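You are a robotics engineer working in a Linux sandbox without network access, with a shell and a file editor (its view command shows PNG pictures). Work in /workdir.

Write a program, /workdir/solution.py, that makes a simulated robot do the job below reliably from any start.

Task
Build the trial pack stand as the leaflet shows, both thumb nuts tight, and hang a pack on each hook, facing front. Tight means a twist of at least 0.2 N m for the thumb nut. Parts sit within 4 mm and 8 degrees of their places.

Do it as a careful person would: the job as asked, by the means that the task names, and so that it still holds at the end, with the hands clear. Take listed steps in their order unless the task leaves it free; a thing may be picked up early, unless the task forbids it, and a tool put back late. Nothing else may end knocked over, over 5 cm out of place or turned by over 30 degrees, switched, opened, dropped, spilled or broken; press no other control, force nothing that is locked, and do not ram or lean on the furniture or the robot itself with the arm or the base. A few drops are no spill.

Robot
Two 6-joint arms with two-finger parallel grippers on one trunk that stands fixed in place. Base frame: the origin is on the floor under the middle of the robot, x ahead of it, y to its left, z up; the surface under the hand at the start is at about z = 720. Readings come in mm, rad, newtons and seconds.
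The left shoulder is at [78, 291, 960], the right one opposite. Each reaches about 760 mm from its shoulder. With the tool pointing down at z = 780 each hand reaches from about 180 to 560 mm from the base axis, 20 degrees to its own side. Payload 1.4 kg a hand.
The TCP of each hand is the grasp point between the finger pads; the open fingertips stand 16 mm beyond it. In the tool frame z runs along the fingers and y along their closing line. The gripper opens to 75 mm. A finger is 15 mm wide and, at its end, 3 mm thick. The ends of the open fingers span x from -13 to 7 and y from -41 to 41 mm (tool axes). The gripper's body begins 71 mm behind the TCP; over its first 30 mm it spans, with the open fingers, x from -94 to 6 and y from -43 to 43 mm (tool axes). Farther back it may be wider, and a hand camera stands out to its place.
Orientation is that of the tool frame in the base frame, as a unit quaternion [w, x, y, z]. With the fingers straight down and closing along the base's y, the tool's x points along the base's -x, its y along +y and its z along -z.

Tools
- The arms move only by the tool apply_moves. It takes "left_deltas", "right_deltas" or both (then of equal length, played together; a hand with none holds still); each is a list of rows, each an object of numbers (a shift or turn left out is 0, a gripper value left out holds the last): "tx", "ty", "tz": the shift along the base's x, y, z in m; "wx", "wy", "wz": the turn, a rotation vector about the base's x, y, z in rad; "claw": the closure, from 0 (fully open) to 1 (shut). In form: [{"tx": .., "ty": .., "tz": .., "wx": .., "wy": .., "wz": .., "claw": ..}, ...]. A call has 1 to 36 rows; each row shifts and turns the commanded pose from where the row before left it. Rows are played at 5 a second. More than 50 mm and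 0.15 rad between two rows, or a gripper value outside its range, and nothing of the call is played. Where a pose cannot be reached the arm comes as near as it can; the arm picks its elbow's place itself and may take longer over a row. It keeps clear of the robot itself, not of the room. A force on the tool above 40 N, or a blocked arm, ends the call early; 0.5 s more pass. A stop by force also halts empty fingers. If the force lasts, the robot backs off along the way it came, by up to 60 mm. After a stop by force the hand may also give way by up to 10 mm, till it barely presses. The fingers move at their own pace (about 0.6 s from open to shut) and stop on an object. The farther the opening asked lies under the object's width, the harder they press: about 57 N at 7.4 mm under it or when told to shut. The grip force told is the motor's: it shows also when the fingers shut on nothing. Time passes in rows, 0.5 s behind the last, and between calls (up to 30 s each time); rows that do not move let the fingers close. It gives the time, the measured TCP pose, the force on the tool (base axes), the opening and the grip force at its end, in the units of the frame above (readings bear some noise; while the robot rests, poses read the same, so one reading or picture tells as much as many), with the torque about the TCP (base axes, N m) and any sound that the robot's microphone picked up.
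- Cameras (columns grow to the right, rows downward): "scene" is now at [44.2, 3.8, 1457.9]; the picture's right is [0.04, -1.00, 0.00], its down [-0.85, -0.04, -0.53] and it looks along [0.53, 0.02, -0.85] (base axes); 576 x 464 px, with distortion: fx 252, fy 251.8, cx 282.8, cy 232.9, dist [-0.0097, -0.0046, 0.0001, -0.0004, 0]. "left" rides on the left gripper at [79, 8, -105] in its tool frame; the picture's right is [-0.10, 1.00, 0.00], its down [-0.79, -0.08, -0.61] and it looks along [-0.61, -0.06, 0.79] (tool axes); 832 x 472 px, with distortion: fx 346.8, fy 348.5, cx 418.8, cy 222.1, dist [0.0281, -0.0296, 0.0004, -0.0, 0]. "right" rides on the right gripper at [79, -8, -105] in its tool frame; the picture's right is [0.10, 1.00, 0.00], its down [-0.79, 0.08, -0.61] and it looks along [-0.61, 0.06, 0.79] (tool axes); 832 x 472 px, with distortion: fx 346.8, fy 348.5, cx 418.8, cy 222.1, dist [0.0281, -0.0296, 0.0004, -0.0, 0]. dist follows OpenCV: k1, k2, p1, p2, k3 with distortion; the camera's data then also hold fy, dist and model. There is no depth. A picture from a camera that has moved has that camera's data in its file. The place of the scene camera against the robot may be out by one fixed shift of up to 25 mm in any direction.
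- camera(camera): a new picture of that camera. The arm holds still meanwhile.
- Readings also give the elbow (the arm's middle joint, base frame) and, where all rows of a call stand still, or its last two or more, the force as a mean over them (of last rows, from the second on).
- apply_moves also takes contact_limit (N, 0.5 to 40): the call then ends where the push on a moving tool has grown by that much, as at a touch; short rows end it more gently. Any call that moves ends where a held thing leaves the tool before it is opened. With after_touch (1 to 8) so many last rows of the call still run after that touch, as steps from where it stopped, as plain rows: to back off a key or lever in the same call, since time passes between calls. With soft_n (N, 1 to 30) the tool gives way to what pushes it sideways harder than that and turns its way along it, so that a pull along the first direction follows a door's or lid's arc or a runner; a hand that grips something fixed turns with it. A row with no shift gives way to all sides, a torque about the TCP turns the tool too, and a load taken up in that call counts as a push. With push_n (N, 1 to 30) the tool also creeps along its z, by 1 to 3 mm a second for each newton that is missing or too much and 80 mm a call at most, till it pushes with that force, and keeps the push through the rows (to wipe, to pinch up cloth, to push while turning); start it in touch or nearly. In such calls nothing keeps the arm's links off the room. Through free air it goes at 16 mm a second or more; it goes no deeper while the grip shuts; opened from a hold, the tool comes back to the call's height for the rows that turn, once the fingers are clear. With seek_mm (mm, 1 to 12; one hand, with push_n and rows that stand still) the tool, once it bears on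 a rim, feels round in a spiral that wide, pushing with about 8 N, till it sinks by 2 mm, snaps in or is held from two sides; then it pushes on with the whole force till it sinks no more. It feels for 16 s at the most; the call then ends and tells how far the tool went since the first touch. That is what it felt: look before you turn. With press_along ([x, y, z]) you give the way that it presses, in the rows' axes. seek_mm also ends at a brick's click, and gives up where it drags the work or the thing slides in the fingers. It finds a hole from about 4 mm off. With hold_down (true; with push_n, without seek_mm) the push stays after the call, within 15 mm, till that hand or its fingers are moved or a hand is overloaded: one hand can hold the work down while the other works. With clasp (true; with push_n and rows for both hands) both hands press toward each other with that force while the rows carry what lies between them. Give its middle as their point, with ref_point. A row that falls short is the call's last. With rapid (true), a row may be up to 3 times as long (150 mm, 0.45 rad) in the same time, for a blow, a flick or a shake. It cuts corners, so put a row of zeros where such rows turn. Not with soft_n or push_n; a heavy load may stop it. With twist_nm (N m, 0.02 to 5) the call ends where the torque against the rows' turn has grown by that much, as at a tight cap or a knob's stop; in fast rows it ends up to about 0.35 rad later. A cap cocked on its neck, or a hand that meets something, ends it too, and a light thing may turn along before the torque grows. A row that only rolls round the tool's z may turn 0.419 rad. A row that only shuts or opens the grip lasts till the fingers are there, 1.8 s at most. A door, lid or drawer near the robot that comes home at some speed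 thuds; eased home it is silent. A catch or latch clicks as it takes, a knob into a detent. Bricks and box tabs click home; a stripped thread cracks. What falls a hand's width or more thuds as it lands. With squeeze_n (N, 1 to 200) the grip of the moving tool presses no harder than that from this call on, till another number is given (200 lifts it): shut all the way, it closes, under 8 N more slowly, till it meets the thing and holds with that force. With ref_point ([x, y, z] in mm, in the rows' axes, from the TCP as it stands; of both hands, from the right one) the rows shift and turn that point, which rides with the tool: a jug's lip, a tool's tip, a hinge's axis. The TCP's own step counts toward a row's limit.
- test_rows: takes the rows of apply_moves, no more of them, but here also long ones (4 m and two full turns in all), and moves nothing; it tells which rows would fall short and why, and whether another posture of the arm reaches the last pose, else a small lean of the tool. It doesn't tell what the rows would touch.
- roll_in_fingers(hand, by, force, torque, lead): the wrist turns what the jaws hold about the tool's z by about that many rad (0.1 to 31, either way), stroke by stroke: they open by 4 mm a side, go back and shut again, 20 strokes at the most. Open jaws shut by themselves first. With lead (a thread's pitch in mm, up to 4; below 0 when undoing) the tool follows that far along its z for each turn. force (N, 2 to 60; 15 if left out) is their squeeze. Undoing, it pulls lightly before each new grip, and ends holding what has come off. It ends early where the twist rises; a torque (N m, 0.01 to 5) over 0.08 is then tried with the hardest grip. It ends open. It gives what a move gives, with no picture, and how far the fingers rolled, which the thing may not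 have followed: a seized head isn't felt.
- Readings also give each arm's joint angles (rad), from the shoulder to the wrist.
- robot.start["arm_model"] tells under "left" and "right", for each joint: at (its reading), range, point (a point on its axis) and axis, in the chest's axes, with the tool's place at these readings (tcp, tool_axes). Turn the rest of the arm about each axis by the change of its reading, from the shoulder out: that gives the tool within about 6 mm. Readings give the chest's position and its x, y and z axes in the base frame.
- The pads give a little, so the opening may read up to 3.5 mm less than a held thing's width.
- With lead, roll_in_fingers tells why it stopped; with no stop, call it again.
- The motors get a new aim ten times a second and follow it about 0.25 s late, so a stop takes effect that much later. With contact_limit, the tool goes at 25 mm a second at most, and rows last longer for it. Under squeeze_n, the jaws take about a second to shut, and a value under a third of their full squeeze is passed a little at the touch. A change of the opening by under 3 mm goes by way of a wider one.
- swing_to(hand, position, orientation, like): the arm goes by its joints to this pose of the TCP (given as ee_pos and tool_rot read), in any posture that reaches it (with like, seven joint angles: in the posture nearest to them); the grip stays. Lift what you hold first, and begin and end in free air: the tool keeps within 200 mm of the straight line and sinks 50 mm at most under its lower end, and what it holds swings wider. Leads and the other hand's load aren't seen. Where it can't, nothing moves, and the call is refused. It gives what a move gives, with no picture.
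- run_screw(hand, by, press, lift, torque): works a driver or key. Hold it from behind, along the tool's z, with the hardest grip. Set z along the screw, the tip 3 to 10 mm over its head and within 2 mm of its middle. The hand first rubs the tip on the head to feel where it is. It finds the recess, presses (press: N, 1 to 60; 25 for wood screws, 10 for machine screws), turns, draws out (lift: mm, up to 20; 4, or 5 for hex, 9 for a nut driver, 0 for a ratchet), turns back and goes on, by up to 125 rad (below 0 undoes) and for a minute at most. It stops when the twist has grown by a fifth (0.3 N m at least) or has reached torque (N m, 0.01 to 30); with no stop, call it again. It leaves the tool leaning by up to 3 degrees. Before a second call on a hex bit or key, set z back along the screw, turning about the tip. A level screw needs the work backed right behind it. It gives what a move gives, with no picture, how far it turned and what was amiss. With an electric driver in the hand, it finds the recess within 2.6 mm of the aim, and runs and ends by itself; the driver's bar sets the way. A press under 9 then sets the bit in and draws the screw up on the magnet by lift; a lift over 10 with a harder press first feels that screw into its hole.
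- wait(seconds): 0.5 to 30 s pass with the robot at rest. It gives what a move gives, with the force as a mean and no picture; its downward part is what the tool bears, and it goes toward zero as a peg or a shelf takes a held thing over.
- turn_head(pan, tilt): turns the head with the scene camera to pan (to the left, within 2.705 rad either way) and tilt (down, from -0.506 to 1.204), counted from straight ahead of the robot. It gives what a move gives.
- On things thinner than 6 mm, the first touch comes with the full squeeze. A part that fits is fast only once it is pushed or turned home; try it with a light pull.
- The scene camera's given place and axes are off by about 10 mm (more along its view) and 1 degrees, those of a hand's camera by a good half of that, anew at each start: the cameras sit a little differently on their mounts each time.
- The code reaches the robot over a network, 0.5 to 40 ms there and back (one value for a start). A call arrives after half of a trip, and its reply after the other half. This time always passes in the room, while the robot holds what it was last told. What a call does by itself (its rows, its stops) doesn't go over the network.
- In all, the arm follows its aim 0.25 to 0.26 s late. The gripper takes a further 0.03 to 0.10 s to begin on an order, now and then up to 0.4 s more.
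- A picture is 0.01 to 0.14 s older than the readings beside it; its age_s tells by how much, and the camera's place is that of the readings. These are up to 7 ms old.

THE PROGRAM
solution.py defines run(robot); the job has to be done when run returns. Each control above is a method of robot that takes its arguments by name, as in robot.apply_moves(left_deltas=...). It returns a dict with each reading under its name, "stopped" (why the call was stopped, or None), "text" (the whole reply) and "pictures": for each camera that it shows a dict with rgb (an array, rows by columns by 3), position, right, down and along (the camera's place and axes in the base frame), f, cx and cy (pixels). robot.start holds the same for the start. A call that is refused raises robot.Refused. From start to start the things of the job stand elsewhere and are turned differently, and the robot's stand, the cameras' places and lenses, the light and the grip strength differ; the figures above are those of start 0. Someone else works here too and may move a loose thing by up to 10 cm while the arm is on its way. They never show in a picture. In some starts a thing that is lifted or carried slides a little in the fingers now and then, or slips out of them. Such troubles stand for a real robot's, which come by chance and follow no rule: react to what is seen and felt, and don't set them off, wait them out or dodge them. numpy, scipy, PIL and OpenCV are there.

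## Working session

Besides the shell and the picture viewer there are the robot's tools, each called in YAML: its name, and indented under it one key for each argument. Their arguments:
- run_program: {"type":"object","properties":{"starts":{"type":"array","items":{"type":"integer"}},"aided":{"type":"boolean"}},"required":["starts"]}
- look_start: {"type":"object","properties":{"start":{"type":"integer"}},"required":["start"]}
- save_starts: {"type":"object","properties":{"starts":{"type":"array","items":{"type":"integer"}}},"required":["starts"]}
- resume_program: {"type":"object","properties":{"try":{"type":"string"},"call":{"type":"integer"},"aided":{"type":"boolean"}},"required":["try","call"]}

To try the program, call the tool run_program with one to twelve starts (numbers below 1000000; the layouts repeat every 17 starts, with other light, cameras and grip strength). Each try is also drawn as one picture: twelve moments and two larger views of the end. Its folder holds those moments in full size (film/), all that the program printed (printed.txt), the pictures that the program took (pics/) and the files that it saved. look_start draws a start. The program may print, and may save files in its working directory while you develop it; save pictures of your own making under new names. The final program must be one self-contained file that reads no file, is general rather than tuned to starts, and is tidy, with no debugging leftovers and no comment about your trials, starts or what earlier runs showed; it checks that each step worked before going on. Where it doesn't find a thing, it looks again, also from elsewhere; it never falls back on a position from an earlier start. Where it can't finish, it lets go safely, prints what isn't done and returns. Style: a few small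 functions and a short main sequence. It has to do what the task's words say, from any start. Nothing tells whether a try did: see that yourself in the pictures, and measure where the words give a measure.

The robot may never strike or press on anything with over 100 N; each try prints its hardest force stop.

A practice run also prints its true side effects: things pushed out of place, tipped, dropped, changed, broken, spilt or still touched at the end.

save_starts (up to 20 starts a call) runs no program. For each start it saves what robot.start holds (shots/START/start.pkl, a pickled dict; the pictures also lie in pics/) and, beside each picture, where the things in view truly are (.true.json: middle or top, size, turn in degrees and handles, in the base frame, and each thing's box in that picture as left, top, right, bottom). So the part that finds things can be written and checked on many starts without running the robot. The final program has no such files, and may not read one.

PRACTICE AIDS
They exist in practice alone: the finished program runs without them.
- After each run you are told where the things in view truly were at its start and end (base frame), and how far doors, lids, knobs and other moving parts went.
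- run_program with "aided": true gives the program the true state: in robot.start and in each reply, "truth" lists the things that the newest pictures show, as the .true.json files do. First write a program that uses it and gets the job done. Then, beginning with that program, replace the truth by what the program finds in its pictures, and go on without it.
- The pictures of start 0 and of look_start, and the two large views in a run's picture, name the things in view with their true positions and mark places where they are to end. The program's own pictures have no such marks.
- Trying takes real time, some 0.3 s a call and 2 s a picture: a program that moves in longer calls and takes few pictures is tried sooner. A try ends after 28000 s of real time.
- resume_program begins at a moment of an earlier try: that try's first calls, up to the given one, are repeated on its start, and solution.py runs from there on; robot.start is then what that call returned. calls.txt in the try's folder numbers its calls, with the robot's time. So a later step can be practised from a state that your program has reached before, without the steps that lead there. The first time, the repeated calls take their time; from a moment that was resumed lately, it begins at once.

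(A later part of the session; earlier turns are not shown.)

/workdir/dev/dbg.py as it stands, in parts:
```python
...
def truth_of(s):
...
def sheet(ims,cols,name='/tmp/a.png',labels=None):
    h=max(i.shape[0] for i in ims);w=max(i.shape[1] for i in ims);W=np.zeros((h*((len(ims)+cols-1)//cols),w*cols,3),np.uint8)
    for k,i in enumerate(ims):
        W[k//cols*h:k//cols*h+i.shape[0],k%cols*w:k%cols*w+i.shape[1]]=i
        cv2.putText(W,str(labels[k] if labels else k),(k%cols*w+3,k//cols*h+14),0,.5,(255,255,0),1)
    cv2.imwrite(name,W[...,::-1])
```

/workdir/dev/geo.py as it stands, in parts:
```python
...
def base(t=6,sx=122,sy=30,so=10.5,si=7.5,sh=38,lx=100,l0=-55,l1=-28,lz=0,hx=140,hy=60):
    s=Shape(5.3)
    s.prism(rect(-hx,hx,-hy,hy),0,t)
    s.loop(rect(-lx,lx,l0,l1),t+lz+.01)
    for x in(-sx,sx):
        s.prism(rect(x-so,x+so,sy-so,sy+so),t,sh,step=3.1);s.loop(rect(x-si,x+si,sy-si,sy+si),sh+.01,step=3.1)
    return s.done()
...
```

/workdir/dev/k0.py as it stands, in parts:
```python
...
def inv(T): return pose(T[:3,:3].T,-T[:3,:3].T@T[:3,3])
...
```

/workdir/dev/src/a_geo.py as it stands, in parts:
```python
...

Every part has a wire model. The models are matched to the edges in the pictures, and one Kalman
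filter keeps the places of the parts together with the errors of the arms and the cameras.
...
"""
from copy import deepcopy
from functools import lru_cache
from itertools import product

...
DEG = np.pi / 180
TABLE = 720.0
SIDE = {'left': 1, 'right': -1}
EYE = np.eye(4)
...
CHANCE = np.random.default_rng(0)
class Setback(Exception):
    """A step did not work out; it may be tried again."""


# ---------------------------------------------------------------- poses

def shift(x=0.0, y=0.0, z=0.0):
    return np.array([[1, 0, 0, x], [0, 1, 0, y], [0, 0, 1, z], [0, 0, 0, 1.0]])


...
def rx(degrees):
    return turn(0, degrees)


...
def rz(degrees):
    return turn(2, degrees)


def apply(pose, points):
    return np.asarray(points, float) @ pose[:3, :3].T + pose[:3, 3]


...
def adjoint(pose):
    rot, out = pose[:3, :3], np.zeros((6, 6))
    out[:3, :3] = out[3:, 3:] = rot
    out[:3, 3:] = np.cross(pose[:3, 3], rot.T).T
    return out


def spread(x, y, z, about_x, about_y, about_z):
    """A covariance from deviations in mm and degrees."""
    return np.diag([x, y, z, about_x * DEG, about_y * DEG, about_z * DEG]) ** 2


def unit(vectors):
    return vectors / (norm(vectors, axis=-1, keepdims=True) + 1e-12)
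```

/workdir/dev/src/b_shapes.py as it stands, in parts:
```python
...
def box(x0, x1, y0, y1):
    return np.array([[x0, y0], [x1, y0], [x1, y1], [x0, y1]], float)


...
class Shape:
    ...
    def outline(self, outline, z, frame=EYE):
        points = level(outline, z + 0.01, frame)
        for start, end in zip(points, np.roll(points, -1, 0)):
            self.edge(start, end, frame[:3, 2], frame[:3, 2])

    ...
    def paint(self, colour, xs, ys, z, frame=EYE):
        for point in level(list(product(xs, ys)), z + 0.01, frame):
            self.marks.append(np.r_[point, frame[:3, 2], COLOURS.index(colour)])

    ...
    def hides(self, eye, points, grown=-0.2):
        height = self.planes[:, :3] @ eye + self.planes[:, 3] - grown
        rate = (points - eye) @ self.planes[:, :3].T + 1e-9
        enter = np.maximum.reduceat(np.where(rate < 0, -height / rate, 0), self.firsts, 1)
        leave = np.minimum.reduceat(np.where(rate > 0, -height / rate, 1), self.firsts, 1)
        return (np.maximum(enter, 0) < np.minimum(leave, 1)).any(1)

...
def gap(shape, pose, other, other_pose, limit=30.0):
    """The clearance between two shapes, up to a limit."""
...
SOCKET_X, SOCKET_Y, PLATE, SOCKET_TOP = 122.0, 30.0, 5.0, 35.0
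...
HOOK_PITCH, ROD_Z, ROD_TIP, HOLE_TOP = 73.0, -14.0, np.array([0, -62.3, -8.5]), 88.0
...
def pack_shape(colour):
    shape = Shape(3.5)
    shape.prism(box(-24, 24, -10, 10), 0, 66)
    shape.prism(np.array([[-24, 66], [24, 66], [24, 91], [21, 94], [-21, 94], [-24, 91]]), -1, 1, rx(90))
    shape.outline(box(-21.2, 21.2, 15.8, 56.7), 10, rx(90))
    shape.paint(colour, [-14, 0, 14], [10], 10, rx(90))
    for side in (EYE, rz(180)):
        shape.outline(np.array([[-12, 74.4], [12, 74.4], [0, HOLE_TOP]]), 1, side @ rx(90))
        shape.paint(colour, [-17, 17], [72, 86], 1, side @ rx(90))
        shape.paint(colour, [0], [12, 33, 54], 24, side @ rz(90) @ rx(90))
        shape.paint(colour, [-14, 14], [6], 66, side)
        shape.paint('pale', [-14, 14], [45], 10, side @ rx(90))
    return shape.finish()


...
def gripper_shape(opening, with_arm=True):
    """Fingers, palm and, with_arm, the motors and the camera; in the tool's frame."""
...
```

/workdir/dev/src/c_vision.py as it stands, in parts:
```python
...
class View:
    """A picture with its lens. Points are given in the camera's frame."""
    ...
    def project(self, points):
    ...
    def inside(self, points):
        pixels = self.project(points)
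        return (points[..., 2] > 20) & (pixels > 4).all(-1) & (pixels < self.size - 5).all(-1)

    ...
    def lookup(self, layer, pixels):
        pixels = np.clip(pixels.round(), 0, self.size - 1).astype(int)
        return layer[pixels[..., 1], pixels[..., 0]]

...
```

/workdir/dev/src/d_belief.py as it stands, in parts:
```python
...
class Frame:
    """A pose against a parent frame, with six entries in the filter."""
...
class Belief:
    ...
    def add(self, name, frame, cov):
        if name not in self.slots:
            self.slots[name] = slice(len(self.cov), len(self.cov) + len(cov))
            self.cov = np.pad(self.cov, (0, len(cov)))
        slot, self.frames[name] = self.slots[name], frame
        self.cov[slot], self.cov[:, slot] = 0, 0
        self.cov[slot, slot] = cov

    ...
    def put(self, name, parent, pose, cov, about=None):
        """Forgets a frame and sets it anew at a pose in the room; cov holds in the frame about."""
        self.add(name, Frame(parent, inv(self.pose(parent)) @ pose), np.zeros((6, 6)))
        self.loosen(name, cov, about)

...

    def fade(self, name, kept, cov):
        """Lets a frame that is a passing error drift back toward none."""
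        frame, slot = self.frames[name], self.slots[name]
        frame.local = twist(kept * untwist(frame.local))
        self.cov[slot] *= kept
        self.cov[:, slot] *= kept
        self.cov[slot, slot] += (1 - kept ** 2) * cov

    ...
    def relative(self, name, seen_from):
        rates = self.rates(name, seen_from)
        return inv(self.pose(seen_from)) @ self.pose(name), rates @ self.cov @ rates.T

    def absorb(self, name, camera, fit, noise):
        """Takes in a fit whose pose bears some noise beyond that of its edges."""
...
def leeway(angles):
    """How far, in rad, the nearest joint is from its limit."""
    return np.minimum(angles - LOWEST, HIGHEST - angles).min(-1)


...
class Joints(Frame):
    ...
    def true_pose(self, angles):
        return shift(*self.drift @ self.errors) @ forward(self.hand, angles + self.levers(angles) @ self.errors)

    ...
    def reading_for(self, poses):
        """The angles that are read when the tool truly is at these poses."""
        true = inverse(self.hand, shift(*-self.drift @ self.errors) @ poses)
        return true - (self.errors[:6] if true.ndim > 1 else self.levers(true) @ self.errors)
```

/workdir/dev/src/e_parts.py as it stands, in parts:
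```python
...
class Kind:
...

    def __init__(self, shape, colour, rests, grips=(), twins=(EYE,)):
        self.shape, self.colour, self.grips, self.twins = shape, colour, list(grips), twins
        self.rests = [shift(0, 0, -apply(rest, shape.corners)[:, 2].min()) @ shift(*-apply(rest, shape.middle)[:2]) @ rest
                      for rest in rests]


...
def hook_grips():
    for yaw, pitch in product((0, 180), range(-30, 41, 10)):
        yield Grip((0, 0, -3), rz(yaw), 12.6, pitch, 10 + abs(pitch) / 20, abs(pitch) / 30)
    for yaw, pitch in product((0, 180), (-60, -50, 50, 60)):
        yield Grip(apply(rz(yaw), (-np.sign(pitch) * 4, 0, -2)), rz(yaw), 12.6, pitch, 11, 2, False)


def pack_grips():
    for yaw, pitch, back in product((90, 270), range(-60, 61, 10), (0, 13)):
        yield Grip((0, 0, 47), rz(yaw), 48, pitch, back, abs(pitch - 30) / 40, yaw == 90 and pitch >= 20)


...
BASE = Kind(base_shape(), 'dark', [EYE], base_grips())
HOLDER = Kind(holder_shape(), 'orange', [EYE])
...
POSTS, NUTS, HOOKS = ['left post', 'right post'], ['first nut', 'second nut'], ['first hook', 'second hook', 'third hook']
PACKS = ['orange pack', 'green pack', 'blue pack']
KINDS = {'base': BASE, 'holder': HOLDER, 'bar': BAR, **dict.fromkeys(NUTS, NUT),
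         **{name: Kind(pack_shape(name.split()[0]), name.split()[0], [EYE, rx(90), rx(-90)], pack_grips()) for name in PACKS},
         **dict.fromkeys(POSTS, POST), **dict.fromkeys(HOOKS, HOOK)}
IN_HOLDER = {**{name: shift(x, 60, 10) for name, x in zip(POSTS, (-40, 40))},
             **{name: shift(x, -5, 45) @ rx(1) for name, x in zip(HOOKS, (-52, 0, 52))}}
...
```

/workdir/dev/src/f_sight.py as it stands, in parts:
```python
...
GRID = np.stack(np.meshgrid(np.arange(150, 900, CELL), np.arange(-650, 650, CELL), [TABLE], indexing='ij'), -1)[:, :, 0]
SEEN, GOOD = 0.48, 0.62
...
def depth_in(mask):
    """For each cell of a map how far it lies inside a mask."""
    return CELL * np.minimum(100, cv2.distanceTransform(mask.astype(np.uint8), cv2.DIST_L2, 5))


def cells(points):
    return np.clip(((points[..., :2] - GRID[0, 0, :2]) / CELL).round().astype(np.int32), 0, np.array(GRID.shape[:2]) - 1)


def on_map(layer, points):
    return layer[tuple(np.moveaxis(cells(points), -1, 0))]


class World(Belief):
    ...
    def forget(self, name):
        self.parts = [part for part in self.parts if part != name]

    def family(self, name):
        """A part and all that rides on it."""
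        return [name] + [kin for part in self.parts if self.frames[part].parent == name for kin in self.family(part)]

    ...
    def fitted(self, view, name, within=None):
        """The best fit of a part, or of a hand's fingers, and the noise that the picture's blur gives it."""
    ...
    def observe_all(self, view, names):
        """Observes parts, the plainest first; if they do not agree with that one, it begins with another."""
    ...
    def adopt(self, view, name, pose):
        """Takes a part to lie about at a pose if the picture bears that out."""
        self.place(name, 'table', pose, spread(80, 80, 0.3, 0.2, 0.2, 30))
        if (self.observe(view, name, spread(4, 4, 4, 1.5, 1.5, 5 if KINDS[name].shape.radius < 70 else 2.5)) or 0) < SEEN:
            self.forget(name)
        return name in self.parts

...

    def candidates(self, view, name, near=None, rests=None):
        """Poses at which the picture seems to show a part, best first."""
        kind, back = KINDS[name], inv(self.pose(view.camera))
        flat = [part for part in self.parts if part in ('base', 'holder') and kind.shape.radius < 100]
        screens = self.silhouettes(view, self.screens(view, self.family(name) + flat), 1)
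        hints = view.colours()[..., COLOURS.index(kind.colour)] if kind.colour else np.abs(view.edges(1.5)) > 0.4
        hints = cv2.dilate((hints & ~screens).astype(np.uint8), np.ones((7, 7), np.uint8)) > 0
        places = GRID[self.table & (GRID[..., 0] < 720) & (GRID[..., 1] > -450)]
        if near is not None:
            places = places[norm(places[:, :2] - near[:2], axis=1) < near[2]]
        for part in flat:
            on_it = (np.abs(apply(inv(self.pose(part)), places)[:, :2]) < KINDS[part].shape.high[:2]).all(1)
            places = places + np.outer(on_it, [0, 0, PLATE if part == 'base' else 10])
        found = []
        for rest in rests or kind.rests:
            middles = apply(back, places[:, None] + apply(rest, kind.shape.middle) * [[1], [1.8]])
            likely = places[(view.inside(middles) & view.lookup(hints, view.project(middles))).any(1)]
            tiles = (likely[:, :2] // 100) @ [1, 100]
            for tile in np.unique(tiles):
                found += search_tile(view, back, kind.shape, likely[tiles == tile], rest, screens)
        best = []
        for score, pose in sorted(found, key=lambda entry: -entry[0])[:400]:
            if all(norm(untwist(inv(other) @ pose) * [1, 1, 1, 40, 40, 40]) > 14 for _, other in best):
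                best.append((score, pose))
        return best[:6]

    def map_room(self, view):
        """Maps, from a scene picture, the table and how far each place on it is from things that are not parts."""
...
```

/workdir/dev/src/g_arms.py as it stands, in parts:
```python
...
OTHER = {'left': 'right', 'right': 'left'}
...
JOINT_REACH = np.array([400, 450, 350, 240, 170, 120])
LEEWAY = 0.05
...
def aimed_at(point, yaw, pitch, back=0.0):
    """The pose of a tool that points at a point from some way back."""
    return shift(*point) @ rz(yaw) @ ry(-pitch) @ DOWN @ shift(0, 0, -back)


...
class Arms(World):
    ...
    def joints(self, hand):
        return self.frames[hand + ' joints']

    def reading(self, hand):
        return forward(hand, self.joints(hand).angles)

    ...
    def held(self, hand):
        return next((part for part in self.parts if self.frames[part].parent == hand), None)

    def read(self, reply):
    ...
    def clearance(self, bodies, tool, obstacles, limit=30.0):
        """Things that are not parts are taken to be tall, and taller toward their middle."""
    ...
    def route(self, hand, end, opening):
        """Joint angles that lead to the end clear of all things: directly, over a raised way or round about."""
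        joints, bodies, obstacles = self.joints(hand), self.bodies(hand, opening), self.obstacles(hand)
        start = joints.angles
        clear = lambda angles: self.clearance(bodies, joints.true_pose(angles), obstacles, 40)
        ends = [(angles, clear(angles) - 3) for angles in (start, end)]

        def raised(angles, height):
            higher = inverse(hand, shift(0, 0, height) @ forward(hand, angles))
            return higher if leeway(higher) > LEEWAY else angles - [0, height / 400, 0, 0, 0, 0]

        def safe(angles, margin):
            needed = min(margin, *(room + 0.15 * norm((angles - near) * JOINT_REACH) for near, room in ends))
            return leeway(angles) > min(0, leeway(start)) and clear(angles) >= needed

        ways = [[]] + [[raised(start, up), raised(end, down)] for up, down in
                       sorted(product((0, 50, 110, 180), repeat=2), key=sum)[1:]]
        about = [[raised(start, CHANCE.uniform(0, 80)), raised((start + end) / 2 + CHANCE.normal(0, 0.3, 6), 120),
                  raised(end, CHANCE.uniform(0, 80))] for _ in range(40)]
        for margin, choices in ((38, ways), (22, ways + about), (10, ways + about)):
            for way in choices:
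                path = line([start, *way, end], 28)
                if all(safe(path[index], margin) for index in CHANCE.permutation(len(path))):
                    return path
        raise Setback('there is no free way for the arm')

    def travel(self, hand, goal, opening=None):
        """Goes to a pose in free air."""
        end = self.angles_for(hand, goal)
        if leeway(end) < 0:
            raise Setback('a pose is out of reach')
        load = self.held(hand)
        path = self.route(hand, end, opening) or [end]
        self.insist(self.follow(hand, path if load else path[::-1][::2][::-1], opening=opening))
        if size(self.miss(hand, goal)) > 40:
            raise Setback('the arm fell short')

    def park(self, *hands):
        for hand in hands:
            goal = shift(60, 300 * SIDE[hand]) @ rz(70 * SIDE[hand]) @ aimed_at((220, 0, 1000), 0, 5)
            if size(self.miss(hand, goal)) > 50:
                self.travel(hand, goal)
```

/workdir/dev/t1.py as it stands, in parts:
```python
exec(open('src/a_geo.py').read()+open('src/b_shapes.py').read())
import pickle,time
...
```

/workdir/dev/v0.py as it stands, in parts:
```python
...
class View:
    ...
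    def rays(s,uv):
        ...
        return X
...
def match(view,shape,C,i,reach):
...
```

View /tmp/a.png

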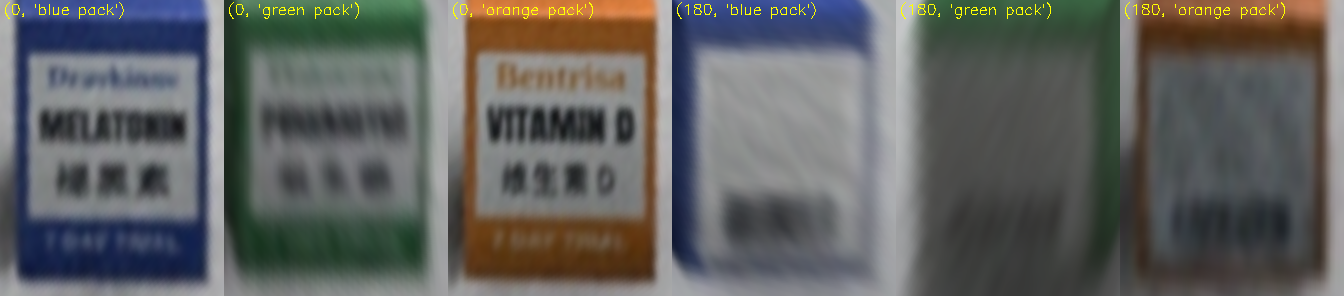

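```bash
cd /workdir/dev; python - <<'E'
s=open('src/b_shapes.py').read()
s=s.replace("""    shape.outline(box(-21.2, 21.2, 15.8, 56.7), 10, rx(90))
    shape.paint(colour, [-14, 0, 14], [10], 10, rx(90))
    for side in (EYE, rz(180)):
""","""    for side in (EYE, rz(180)):
        shape.outline(box(-21.2, 21.2, 15.8, 57), 10, side @ rx(90))
        shape.paint(colour, [-12, 12], [62], 10, side @ rx(90))
""")
s=s.replace("shape.paint('pale', [-14, 14], [45], 10, side @ rx(90))","shape.paint('pale', [-14, 14], [32], 10, side @ rx(90))")
open('src/b_shapes.py','w').write(s)
s=open('src/d_belief.py').read()
s=s.replace('''    def fade(self''','''    def swap(self, name, twin):
        """Turns a part's frame into another that fits the part just as well."""
        slot, carry = self.slots[name], adjoint(inv(twin))
        self.frames[name].local = self.frames[name].local @ twin
        self.cov[slot] = carry @ self.cov[slot]
        self.cov[:, slot] = self.cov[:, slot] @ carry.T

    def fade(self''')
open('src/d_belief.py','w').write(s)
s=open('src/e_parts.py').read()
s=s.replace("12.6, pitch, 10 + abs(pitch) / 20,","12.6, pitch, 11 + abs(pitch) / 10,")
s=s.replace("def __init__(self, shape, colour, rests, grips=(), twins=(EYE,)):\n        self.shape, self.colour, self.grips, self.twins = shape, colour, list(grips), twins",
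"def __init__(self, shape, colour, rests, grips=(), twins=(EYE,), squeeze=200):\n        self.shape, self.colour, self.grips, self.twins, self.squeeze = shape, colour, list(grips), twins, squeeze")
s=s.replace("[EYE, rx(90), rx(-90)], pack_grips())","[EYE, rx(90), rx(-90)], pack_grips(), squeeze=20)")
open('src/e_parts.py','w').write(s)
E
cat > src/h_look.py <<'E'
# ---------------------------------------------------------------- looking for things

SWEEP = [(330, 0), (250, 230), (420, -160), (450, 260), (250, -200), (550, 0), (260, 430), (220, 30), (560, 400), (560, -250)]


class Eyes(Arms):
    """Takes pictures from where they tell the most, and finds the parts in them."""

    def __init__(self, robot):
        super().__init__(robot)
        self.view, self.sure = None, set()

    def picture(self, camera):
        self.view = View(self.robot.camera(camera=camera)['pictures'][camera], camera + ' camera' * (camera in SIDE))
        return self.view

    def calibrate(self, hand):
        """Finds how a camera sits on its hand from the outline of the fingers."""
        view = View(self.robot.start['pictures'][hand], hand + ' camera')
        self.add(view.camera, Frame(hand, inv(self.reading(hand)) @ view.told), spread(5, 5, 5, 0.6, 0.6, 0.6))
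        for point in SWEEP[:5]:
            fit, noise = self.fitted(view, hand)
            if fit and fit.score > 0.74:
                return self.absorb(hand, view.camera, fit, noise)
            self.travel(hand, aimed_at((point[0], 250 * SIDE[hand], 980), 0, 10))
            view = self.picture(hand)
        raise Setback('the fingers cannot be made out')

    def look(self, hand):
        """Takes in a picture from a hand and gives the parts that it shows where they were expected."""
        view = self.picture(hand)
        away = {name: norm(apply(self.relative(name, view.camera)[0], KINDS[name].shape.middle)) for name in self.parts}
        scores = self.observe_all(view, [name for name in self.parts if away[name] < 400 + KINDS[name].shape.radius])
        seen = {name for name, score in scores.items() if (score or 0) >= SEEN}
        for name in seen:
            if scores[name] > GOOD - 0.04 and away[name] < 320 + KINDS[name].shape.radius:
                if name not in PACKS or name not in self.sure and self.read_label(view, name):
                    self.sure.add(name)
        return seen

    def read_label(self, view, name):
        """A pack's front bears its name at mid height, its back a bar code low down. Turns the model to match."""
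        pose = self.relative(name, view.camera)[0]
        eye = inv(pose)[:3, 3]
        side = EYE if eye[1] < 0 else rz(180)
        points = apply(pose @ side, [(x, -10.1, z) for z in (17.5, 38.5) for x in range(-12, 13, 2)])
        hidden = any(shape.hides(back[:3, 3], apply(back, points), grown).any() for shape, back, grown in self.screens(view, [name]))
        if hidden or abs(eye[1]) < 0.35 * norm(eye) or not view.inside(points).all():
            return False
        low, middle = view.lookup(view.image, view.project(points)).reshape(2, -1).mean(1)
        if max(low, middle) < 1.15 * min(low, middle):
            return False
        if (middle < low) != (eye[1] < 0):
            self.swap(name, rz(180))
        return True

    def viewpoints(self, hand, point, dislike, backs=(90, 150, 220), skip=()):
        """Free poses from which a hand's camera sees a point; dislike rates the lines of sight."""
        choices = np.array(list(product(range(-165, 180, 15), (-15, 0, 15, 30, 45, 60), backs)))
        tools = np.array([aimed_at(point, *choice) for choice in choices])
        angles, eyes = self.joints(hand).reading_for(tools), (tools @ self.frames[hand + ' camera'].local)[:, :3, 3]
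        costs = (dislike(unit(point - eyes)) + choices[:, 2] / 250 + 0.03 / np.maximum(leeway(angles), 0.01)
                 + norm((angles - self.joints(hand).angles) * JOINT_REACH, axis=1) / 1000)
        bodies, obstacles, screens = self.bodies(hand, 75), self.obstacles(hand), self.obstacles(hand, *skip)
        for index in np.argsort(costs):
            if leeway(angles[index]) > LEEWAY and self.clearance(bodies, tools[index], obstacles) > 24 and not any(
                    shape.hides(apply(inv(pose), eyes[index]), apply(inv(pose), [point]))[0] for shape, pose in screens):
                yield tools[index]

    def peer(self, hand, point, dislike=lambda sights: 2 * abs(sights[:, 2] + 0.8), **options):
        """Looks at a point from the best viewpoint that can be got to. Gives what is seen, or None."""
        for tool in islice(self.viewpoints(hand, np.array(point, float), dislike, **options), 3):
            with suppress(Blocked):
                self.travel(hand, tool, 75)
                return self.look(hand)

    def free_hands(self, point):
        return [hand for hand in sorted(SIDE, key=lambda hand: -SIDE[hand] * point[1]) if not self.held(hand)]

    def examine(self, name):
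        """Looks at a part closely, from two sides if need be. Tells whether it is there."""
        shape, sights = KINDS[name].shape, []
        self.sure.discard(name)
        for _ in range(3):
            pose = self.pose(name)
            point = apply(pose, shape.middle)
            face = pose[:3, 1] * (name in PACKS)
            dislike = lambda rays: (2 * abs(rays[:, 2] + 0.75) - 3 * abs(rays @ face)
                                    + sum(4 * np.maximum(0, rays @ sight - 0.6) for sight in sights))
            for hand in self.free_hands(point):
                self.park(OTHER[hand])
                seen = self.peer(hand, point, dislike, skip=[name], backs=(150, 210) if shape.radius > 100 else (90, 150, 220))
                if seen is not None:
                    sights.append(unit(point - self.pose(hand + ' camera')[:3, 3]))
                    break
            if name in self.sure or not sights or name not in (seen or ()) and len(sights) > 1:
                break
        return name in self.sure

    def spot(self, view, name, near=None):
        """Takes a part to be where a picture shows it best."""
        found = []
        for _, pose in self.candidates(view, name, near):
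            self.place(name, 'table', pose, spread(80, 80, 0.3, 0.2, 0.2, 30))
            fit = self.fitted(view, name, window(name))[0]
            found.append((fit.score if fit else 0, pose))
        self.forget(name)
        found = [(score, pose) for score, pose in found if not any(
            name == other and norm(pose[:3, 3] - place) < 15 for other, place in self.mistakes)]
        return bool(found) and self.adopt(view, name, max(found, key=lambda entry: entry[0])[1])

    def searches(self, last):
        """Pictures to search in, each with the circle to search: around the last known place, then everywhere."""
        if last is not None and self.free_hands(last):
            hand = self.free_hands(last)[0]
            if self.peer(hand, (*last[:2], TABLE), backs=(200, 260)) is not None:
                yield self.view, (*last[:2], 140)
        self.park(*SIDE)
        scene = self.picture('scene')
        yield from [(scene, None)] * 2
        for point in sorted(SWEEP, key=lambda point: 0 if last is None else norm(last[:2] - point)):
            for hand in self.free_hands(point)[:1]:
                self.park(OTHER[hand])
                if self.peer(hand, (*point, TABLE), backs=(150, 200)) is not None:
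                    yield self.view, (*point, 170)

    def locate(self, name):
        """Finds a part that is not where it was thought to be, or has not been seen yet."""
        last = self.pose(name)[:3, 3] if name in self.parts else None
        self.forget(name)
        self.sure.discard(name)
        self.mistakes = []
        for view, near in self.searches(last):
            if self.spot(view, name, near):
                if self.examine(name):
                    return
                self.mistakes.append((name, self.pose(name)[:3, 3]))
                self.forget(name)
        raise Setback(f'the {name} cannot be found')

    def find(self, name):
        """Makes sure that a part has been seen from close by."""
        if name not in self.sure and not (name in self.parts and self.examine(name)):
            self.locate(name)

    def survey(self):
        """Finds all parts from the head, then checks them, and with them the arms, from the hands."""
        self.mistakes = []
        for hand in SIDE:
            self.calibrate(hand)
        self.park(*SIDE)
        self.read(self.robot.turn_head(pan=0.0, tilt=1.05))
        scene = self.picture('scene')
        self.put('scene', None, scene.told, spread(14, 14, 16, 1, 1, 1))
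        self.spot(scene, 'base')
        if self.spot(scene, 'holder'):
            self.fill_holder()
        self.map_room(scene)
        for name in ['bar'] + NUTS + PACKS:
            self.spot(scene, name)
        for hand, yaw in product(SIDE, (20, 60)):
            self.park(OTHER[hand])
            sight = apply(rz(-yaw * SIDE[hand]), (0.65, 0, -0.75))
            self.peer(hand, self.pose('base')[:3, 3] if 'base' in self.parts else (450, 0, TABLE),
                      lambda rays: -8 * rays @ sight, backs=(150, 210), skip=['base'])
        self.map_room(scene)
        self.find('holder')
        if POSTS[0] not in self.frames:
            self.fill_holder()
        for name in ['base'] + POSTS + HOOKS + ['bar'] + NUTS + PACKS:
            self.find(name)
        self.map_room(scene)

    def fill_holder(self):
        for name, seat in IN_HOLDER.items():
            self.place(name, 'holder', self.pose('holder') @ seat, spread(1.5, 0.7, 0.4, 1, 1, 2))


E
cat > src/i_plan.py <<'E'
# ---------------------------------------------------------------- planning

HOP, STANDOFF = 6.0, 65.0
NUT_REACH, ROD_ROOM = 425.0, 370.0


def vacancy(things):
    """A map of how far each place is from the footprints of some things."""
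    mask = np.ones(GRID.shape[:2], np.uint8)
    for shape, pose in things:
        cv2.fillConvexPoly(mask, cv2.convexHull(cells(apply(pose, shape.corners))[:, ::-1].copy()), 0)
    return depth_in(mask)


def cheapest_way(costs, goals, direct):
    """costs holds a row for the start, some for goals and the rest for places between, and a column for each grip.
    Gives the total and the hops as (from, grip, to)."""
    rows = np.arange(len(costs))
    onward, layers, ways = np.where((rows > 0) & (rows <= goals), 0, np.inf), [], []
    for hops in range(3):
        ends = (costs + onward[:, None]).argmin(0)
        totals = costs + (costs + onward[:, None]).min(0)
        layers.insert(0, (totals.argmin(1), ends))
        place, way = 0, []
        for grips, ends in layers:
            way.append((place, grips[place], ends[grips[place]]))
            place = way[-1][2]
        ways += [(totals[0].min(), way)] if direct or hops else []
        onward = np.where(rows > goals, totals.min(1) + HOP, np.inf)
    return min(ways, key=lambda entry: entry[0])


def awkwardness(places):
    """How badly the base, at each place (x, y, yaw), stands for turning its nuts and for hanging its packs."""
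    centre, spin = places[..., 0] + 1j * places[..., 1], np.exp(1j * places[..., 2] * DEG)
    cost = (np.angle(spin * 1j) / (25 * DEG)) ** 2
    for side in SIDE.values():
        stud = centre + spin * complex(-side * SOCKET_X, SOCKET_Y)
        tip = centre + spin * complex(-side * HOOK_PITCH, SOCKET_Y + ROD_TIP[1])
        cost += np.maximum(0, (abs(stud - complex(60, 300 * side)) - NUT_REACH) / 12) ** 2
        cost += np.maximum(0, (ROD_ROOM - tip.real) / 15) ** 2
    return cost


def flat(pose):
    return np.array([pose[0, 3], pose[1, 3], np.arctan2(pose[1, 0], pose[0, 0]) / DEG])


def on_table(place):
    return shift(place[0], place[1], TABLE) @ rz(place[2])


class Planner(Eyes):
    """Chooses hands, grips, places to put things aside and the way of the base."""

    def resting_places(self, name, keep_clear):
        kind = KINDS[name]
        free = np.minimum(self.floor + 5, vacancy(self.obstacles(name, *SIDE) + keep_clear))
        spots = CHANCE.permutation(GRID[(free > 25) & (GRID[..., 0] < 580) & (np.abs(GRID[..., 1] - 80) < 400)])[:5000]
        places = (shift(*spot) @ rz(CHANCE.uniform(0, 360)) @ kind.rests[0] for spot in spots)
        return list(islice((place for place in places if on_map(free, apply(place, kind.shape.dots)).min() > 20), 250))

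    def strain(self, hand, tools):
        """A cost that grows toward the joints' limits."""
        slack = leeway(self.joints(hand).reading_for(tools))
        return np.where(slack > LEEWAY, 0.1 / np.maximum(slack, LEEWAY), np.inf)

    def grip_costs(self, grips, places):
        """For each place the cost of each grip with the left hand, then with the right."""
        tools = places[:, None] @ np.array([grip.pose for grip in grips])
        lowest = (tools[..., 2, :3] @ gripper_shape(round(grips[0].opening)).corners.T).min(-1) + tools[..., 2, 3]
        costs = np.where(lowest > TABLE + 1.5, [grip.cost / 2 for grip in grips], np.inf)
        stages = (tools, tools @ shift(0, 0, -STANDOFF), shift(0, 0, 45) @ tools)
        return np.hstack([costs + np.max([self.strain(hand, stage) for stage in stages], 0) for hand in SIDE])

    def tightness(self, name, grip, place, obstacles):
        """A cost that grows as the open hand comes near other things on its way to a grip."""
        bodies, own = [(gripper_shape(round(grip.opening)), EYE)], KINDS[name].shape
        room = 9.0
        for back in (0, 20, 40, STANDOFF):
            tool = place @ grip.pose @ shift(0, 0, -back)
            room = self.clearance(bodies, tool, obstacles, room)
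            if room < 1.5 or gap(bodies[0][0], tool, own, place, 2) < 1.5:
                return np.inf
        return (9 - room) / 3

    def plan(self, name, goals, entry, keep_clear=None):
        """The first hop of the cheapest way for a part to one of its goals, which it enters from the pose entry.
        With keep_clear the part is only put aside. Gives the hand, the grip, the pose and whether that is a goal."""
        grips, obstacles = KINDS[name].grips, self.obstacles(name, *SIDE)
        places = np.array([self.pose(name), *goals, *self.resting_places(name, keep_clear or [])])
        costs, checked = self.grip_costs(grips, places), set()
        costs[1:len(goals) + 1] += np.where([grip.fits for grip in grips] * 2, 0, np.inf)
        for _ in range(3000):
            total, way = cheapest_way(costs, len(goals), keep_clear is None)
            fresh = [(row, column) for start, column, end in way for row in (start, end) if (row, column) not in checked]
            if total == np.inf:
                break
            if not fresh:
                _, column, end = way[0]
                return list(SIDE)[column // len(grips)], grips[column % len(grips)], places[end], end <= len(goals)
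            row, column = fresh[0]
            grip, twins = grips[column % len(grips)], [column % len(grips), column % len(grips) + len(grips)]
            if row == 0 or row > len(goals):
                costs[row, twins] += self.tightness(name, grip, places[row], obstacles + (keep_clear or []) * bool(row))
            elif keep_clear is None:
                costs[row, twins] += sum(self.tightness(name, grip, place, obstacles) for place in (places[row], entry @ places[row]))
            checked |= {(row, twin) for twin in twins}
        raise Setback(f'there is no way to take the {name} to its place')

    def base_way(self):
        """Places (x, y, yaw) along which the base can be dragged to where the whole job is within reach."""
        start, riders = flat(self.pose('base')), self.family('base') + self.family('holder')
        fixed = np.minimum(np.minimum(self.room, self.floor + 20), vacancy([(HOLDER.shape, self.pose('holder'))]))
        rim = BASE.shape.dots[BASE.shape.dots[:, 2] == 0][::2, :2] @ [1, 1j]
        loose = {name: apply(self.pose(name), KINDS[name].shape.dots[::len(KINDS[name].shape.dots) // 12])[:, :2] @ [1, 1j]
                 for name in self.parts if name not in riders}

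        def ways(plans):
            corners = np.concatenate([np.broadcast_to(start, plans[:, :1].shape), plans], 1)
            return np.linspace(corners[:, :-1], corners[:, 1:], 13, axis=2)[:, :, 1:].reshape(len(plans), -1, 3)

        def costs(way):
            centre, spin = (way[..., 0] + 1j * way[..., 1])[..., None], np.exp(1j * way[..., 2:] * DEG)
            points = centre + spin * rim
            room = on_map(fixed, np.stack([points.real, points.imag], -1)).min(2)
            cost = (np.maximum(0, 22 - room) ** 2).mean(1) / 25 + (np.maximum(0, 25 - room[:, -1]) / 10) ** 2
            cost += np.abs(np.diff(points, axis=1, prepend=[[complex(*start[:2]) + np.exp(1j * start[2] * DEG) * rim]] * len(way))).max(2).sum(1) / 300
            for name, dots in loose.items():
                local = (dots - centre) / spin
                apart = np.maximum(abs(local.real) - 140, abs(local.imag) - 60).min((1, 2))
                cost += np.clip((28 - apart) / 10, 0, 1) * (3 if name in HOOKS else 0.8)
            return cost + awkwardness(way[:, -1])

        found = []
        for yaw in [yaw for yaw in (-450, -90, 270) if abs(yaw - start[2]) < 230] * 2:
            mean, deviation = np.linspace(start, (410, 30, yaw), 4)[1:], np.tile([50.0, 60, 35], (3, 1))
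            for _ in range(25):
                plans = CHANCE.normal(mean, deviation, (120, 3, 3))
                elite = plans[np.argsort(costs(ways(plans)))[:14]]
                mean, deviation = elite.mean(0), 0.5 * deviation + 0.5 * elite.std(0)
            found.append(ways(mean[None]))
        return min(found, key=lambda way: costs(way)[0])[0]

    def stroke(self, way):
        """The hand and the grip on a socket that drag the base farthest along a way, and the number of places."""
        places = np.array([self.pose('base')] + [on_table(place) for place in way])
        obstacles, best = self.obstacles('base', *SIDE), (0, None, None, 0)
        costs = self.grip_costs(BASE.grips, places)
        reaches = np.cumprod(costs < np.inf, 0).sum(0) - 1
        merits = reaches - np.where(np.arange(len(places))[:, None] <= reaches, costs, 0).max(0)
        for column in np.argsort(-merits):
            grip, merit = BASE.grips[column % len(BASE.grips)], merits[column]
            if merit <= best[0]:
                break
            merit -= self.tightness('base', grip, places[0], self.obstacles('base', *SIDE) + self.riders('base'))
            bodies, count = [(gripper_shape(round(grip.opening)), EYE)], 0
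            while merit > best[0] and count < reaches[column] and self.clearance(bodies, places[count + 1] @ grip.pose, obstacles, 9) > 8:
                count += 1
            if merit - reaches[column] + count > best[0]:
                best = (merit - reaches[column] + count, list(SIDE)[column // len(BASE.grips)], grip, count)
        if not best[3]:
            raise Setback('the base cannot be gripped')
        return best[1:]

    def riders(self, name):
        return [(KINDS[part].shape, self.pose(part)) for part in self.family(name)[1:]]


E
python - <<'E'
s=open('/workdir/dev/src/a_geo.py').read()
s=s.replace("from copy import deepcopy","from contextlib import suppress\nfrom copy import deepcopy").replace("from itertools import product","from itertools import islice, product")
s=s.replace('''    """A step did not work out; it may be tried again."""
''','''    """A step did not work out; it may be tried again."""


class Blocked(Setback):
    """There is no way for an arm; it has not moved."""
''')
open('/workdir/dev/src/a_geo.py','w').write(s)
s=open('/workdir/dev/src/g_arms.py').read()
s=s.replace("raise Setback('there is no free way","raise Blocked('there is no free way").replace("raise Setback('a pose is out","raise Blocked('a pose is out")
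open('/workdir/dev/src/g_arms.py','w').write(s)
s=open('/workdir/dev/src/f_sight.py').read()
s=s.replace("spread(4, 4, 4, 1.5, 1.5, 5 if KINDS[name].shape.radius < 70 else 2.5))","window(name))")
s=s.replace('''def cells(points):''','''def window(name):
    """How far a pose that a search gives may be out."""
    return spread(3, 3, 3, 1.5, 1.5, 5 if KINDS[name].shape.radius < 70 else 2.5)


def cells(points):''')
s=s.replace("found += search_tile","found += search_tile")
s=s.replace("for rest in rests or kind.rests:","for rest in kind.rests[:1] if view.camera == 'scene' and name in PACKS and name not in self.frames else kind.rests:").replace("def candidates(self, view, name, near=None, rests=None):","def candidates(self, view, name, near=None):")
open('/workdir/dev/src/f_sight.py','w').write(s)
E
cat > t9.py <<'E'
# planner test on true layouts
from lib import *
class R: pass
def load(s):
    L=pickle.load(open(glob.glob(f'/workdir/runs/00[89]_start{s}/log.pkl')[0],'rb'));tr=truth_of(s)
    r=R();r.start=L[1]['read'];w=Planner(r);v=View(L[1]['pic'],'scene');w.put('scene',None,v.told,spread(14,14,16,1,1,1))
    for h in SIDE: w.add(h+' camera',Frame(h,shift(79,0,-105)),spread(5,5,5,.6,.6,.6))
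    for n in KINDS:
        if n in tr and n not in HOOKS: w.place(n,'holder' if n in POSTS else 'table',true_pose(n,tr[n]),spread(.3,.3,.3,.1,.1,.2))
    for n in HOOKS: w.place(n,'holder',w.pose('holder')@IN_HOLDER[n],spread(.3,.3,.3,.1,.1,.2))
    w.observe_all(v,['base','holder','bar']+NUTS);w.map_room(v);return w
def draw(w,way=()):
    im=np.dstack([(w.room<0)*160,np.clip(w.floor*4,0,90),w.table*60]).astype(np.uint8);im=cv2.resize(im,None,fx=2,fy=2,interpolation=0)
    def poly(sh,T,c): cv2.polylines(im,[cv2.convexHull(((apply(T,sh.corners)[:,:2]-GRID[0,0,:2])/2.5).round().astype(np.int32)[:,::-1].copy())],True,c)
    for p in way[::3]: poly(BASE.shape,on_table(p),(0,160,255))
    for n in w.parts: poly(KINDS[n].shape,w.pose(n),(255,255,255))
    if len(way): poly(BASE.shape,on_table(way[-1]),(255,255,0))
    return np.ascontiguousarray(im[::-1,::-1][50:,50:430])
if __name__=='__main__':
  ims=[];W={}
  for s in map(int,sys.argv[2:]):
    w=load(s);t0=time.time();way=w.base_way();W[s]=way;out=f'{s}: {flat(w.pose("base"))}->{way[-1]} awk {awkwardness(way[-1]):.1f} t{time.time()-t0:.0f} ';ims.append(draw(w,way))
    for n in ['bar']+NUTS+PACKS: w.forget(n)
    while len(way):
        try: h,g,c=w.stroke(way)
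        except Setback as e: out+=str(e);break
        out+=f'{h[0]}{g.pitch}:{c} ';w.place('base','table',on_table(way[c-1]),spread(1,1,1,1,1,1));way=way[c:]
    print(out,round(time.time()-t0))
  pickle.dump((ims,W),open(f'/tmp/t9_{sys.argv[1]}.pkl','wb'))
E
(python t9.py a $(seq 0 8) > /tmp/o1 2>&1 &  python t9.py b $(seq 9 16) > /tmp/o2 2>&1; wait); cat /tmp/o1 /tmp/o2; python - <<'E'
import sys;sys.path.insert(0,'/workdir/dev')
from lib import *
sheet(pickle.load(open('/tmp/t9_a.pkl','rb'))[0]+pickle.load(open('/tmp/t9_b.pkl','rb'))[0],5)
E
```

```text
0: [ 556.   -2. -173.]->[409.2  36.7 -95.1] awk 0.0 t1 r0:36  1
1: [441.  55. -96.]->[408.3  44.8 -96.2] awk 0.1 t1 l0:36  1
2: [598.  98. -93.]->[415.7  39.4 -98.8] awk 0.2 t1 l30:36  1
3: [505. -27. -64.]->[419.3  -9.5 -88.2] awk 0.1 t1 l0:36  1
4: [ 554.   56. -178.]->[ 416.    60.3 -100.7] awk 0.6 t1 l30:36  1
5: [ 627. -148.   93.]->[410.  -10.2 269.4] awk 0.0 t2 r30:26 l30:10  2
6: [534.  56. -77.]->[414.3  35.7 -96.6] awk 0.1 t1 l10:36  1
7: [420. 123.  80.]->[410.4  81.8 255. ] awk 1.1 t2 l-20:36  2
8: [457. 142. -76.]->[ 411.7   71.  -103.6] awk 0.6 t1 l0:36  1
9: [ 544.  116. -102.]->[ 409.2   97.1 -107.9] awk 2.2 t1 l30:36  1
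10: [446.  56.  76.]->[402.5  32.1 -91. ] awk 0.0 t2 l-20:36  2
11: [473.  30.  64.]->[407.9  10.9 -89.1] awk 0.0 t2 l0:36  2
12: [554.  92. -66.]->[ 404.7   77.4 -100. ] awk 1.1 t1 l10:36  1
13: [ 553.   88. -114.]->[415.4  22.3 -94.3] awk 0.0 t1 r20:36  1
14: [530.  11.  98.]->[411.9  -5.8 269.6] awk 0.0 t2 l-10:23 r0:13  2
15: [ 608.   -3. -178.]->[414.1  10.5 -92.8] awk 0.0 t1 r10:36  1
16: [ 491.   66. -116.]->[412.   47.9 -98.7] awk 0.1 t1 r0:36  1
```

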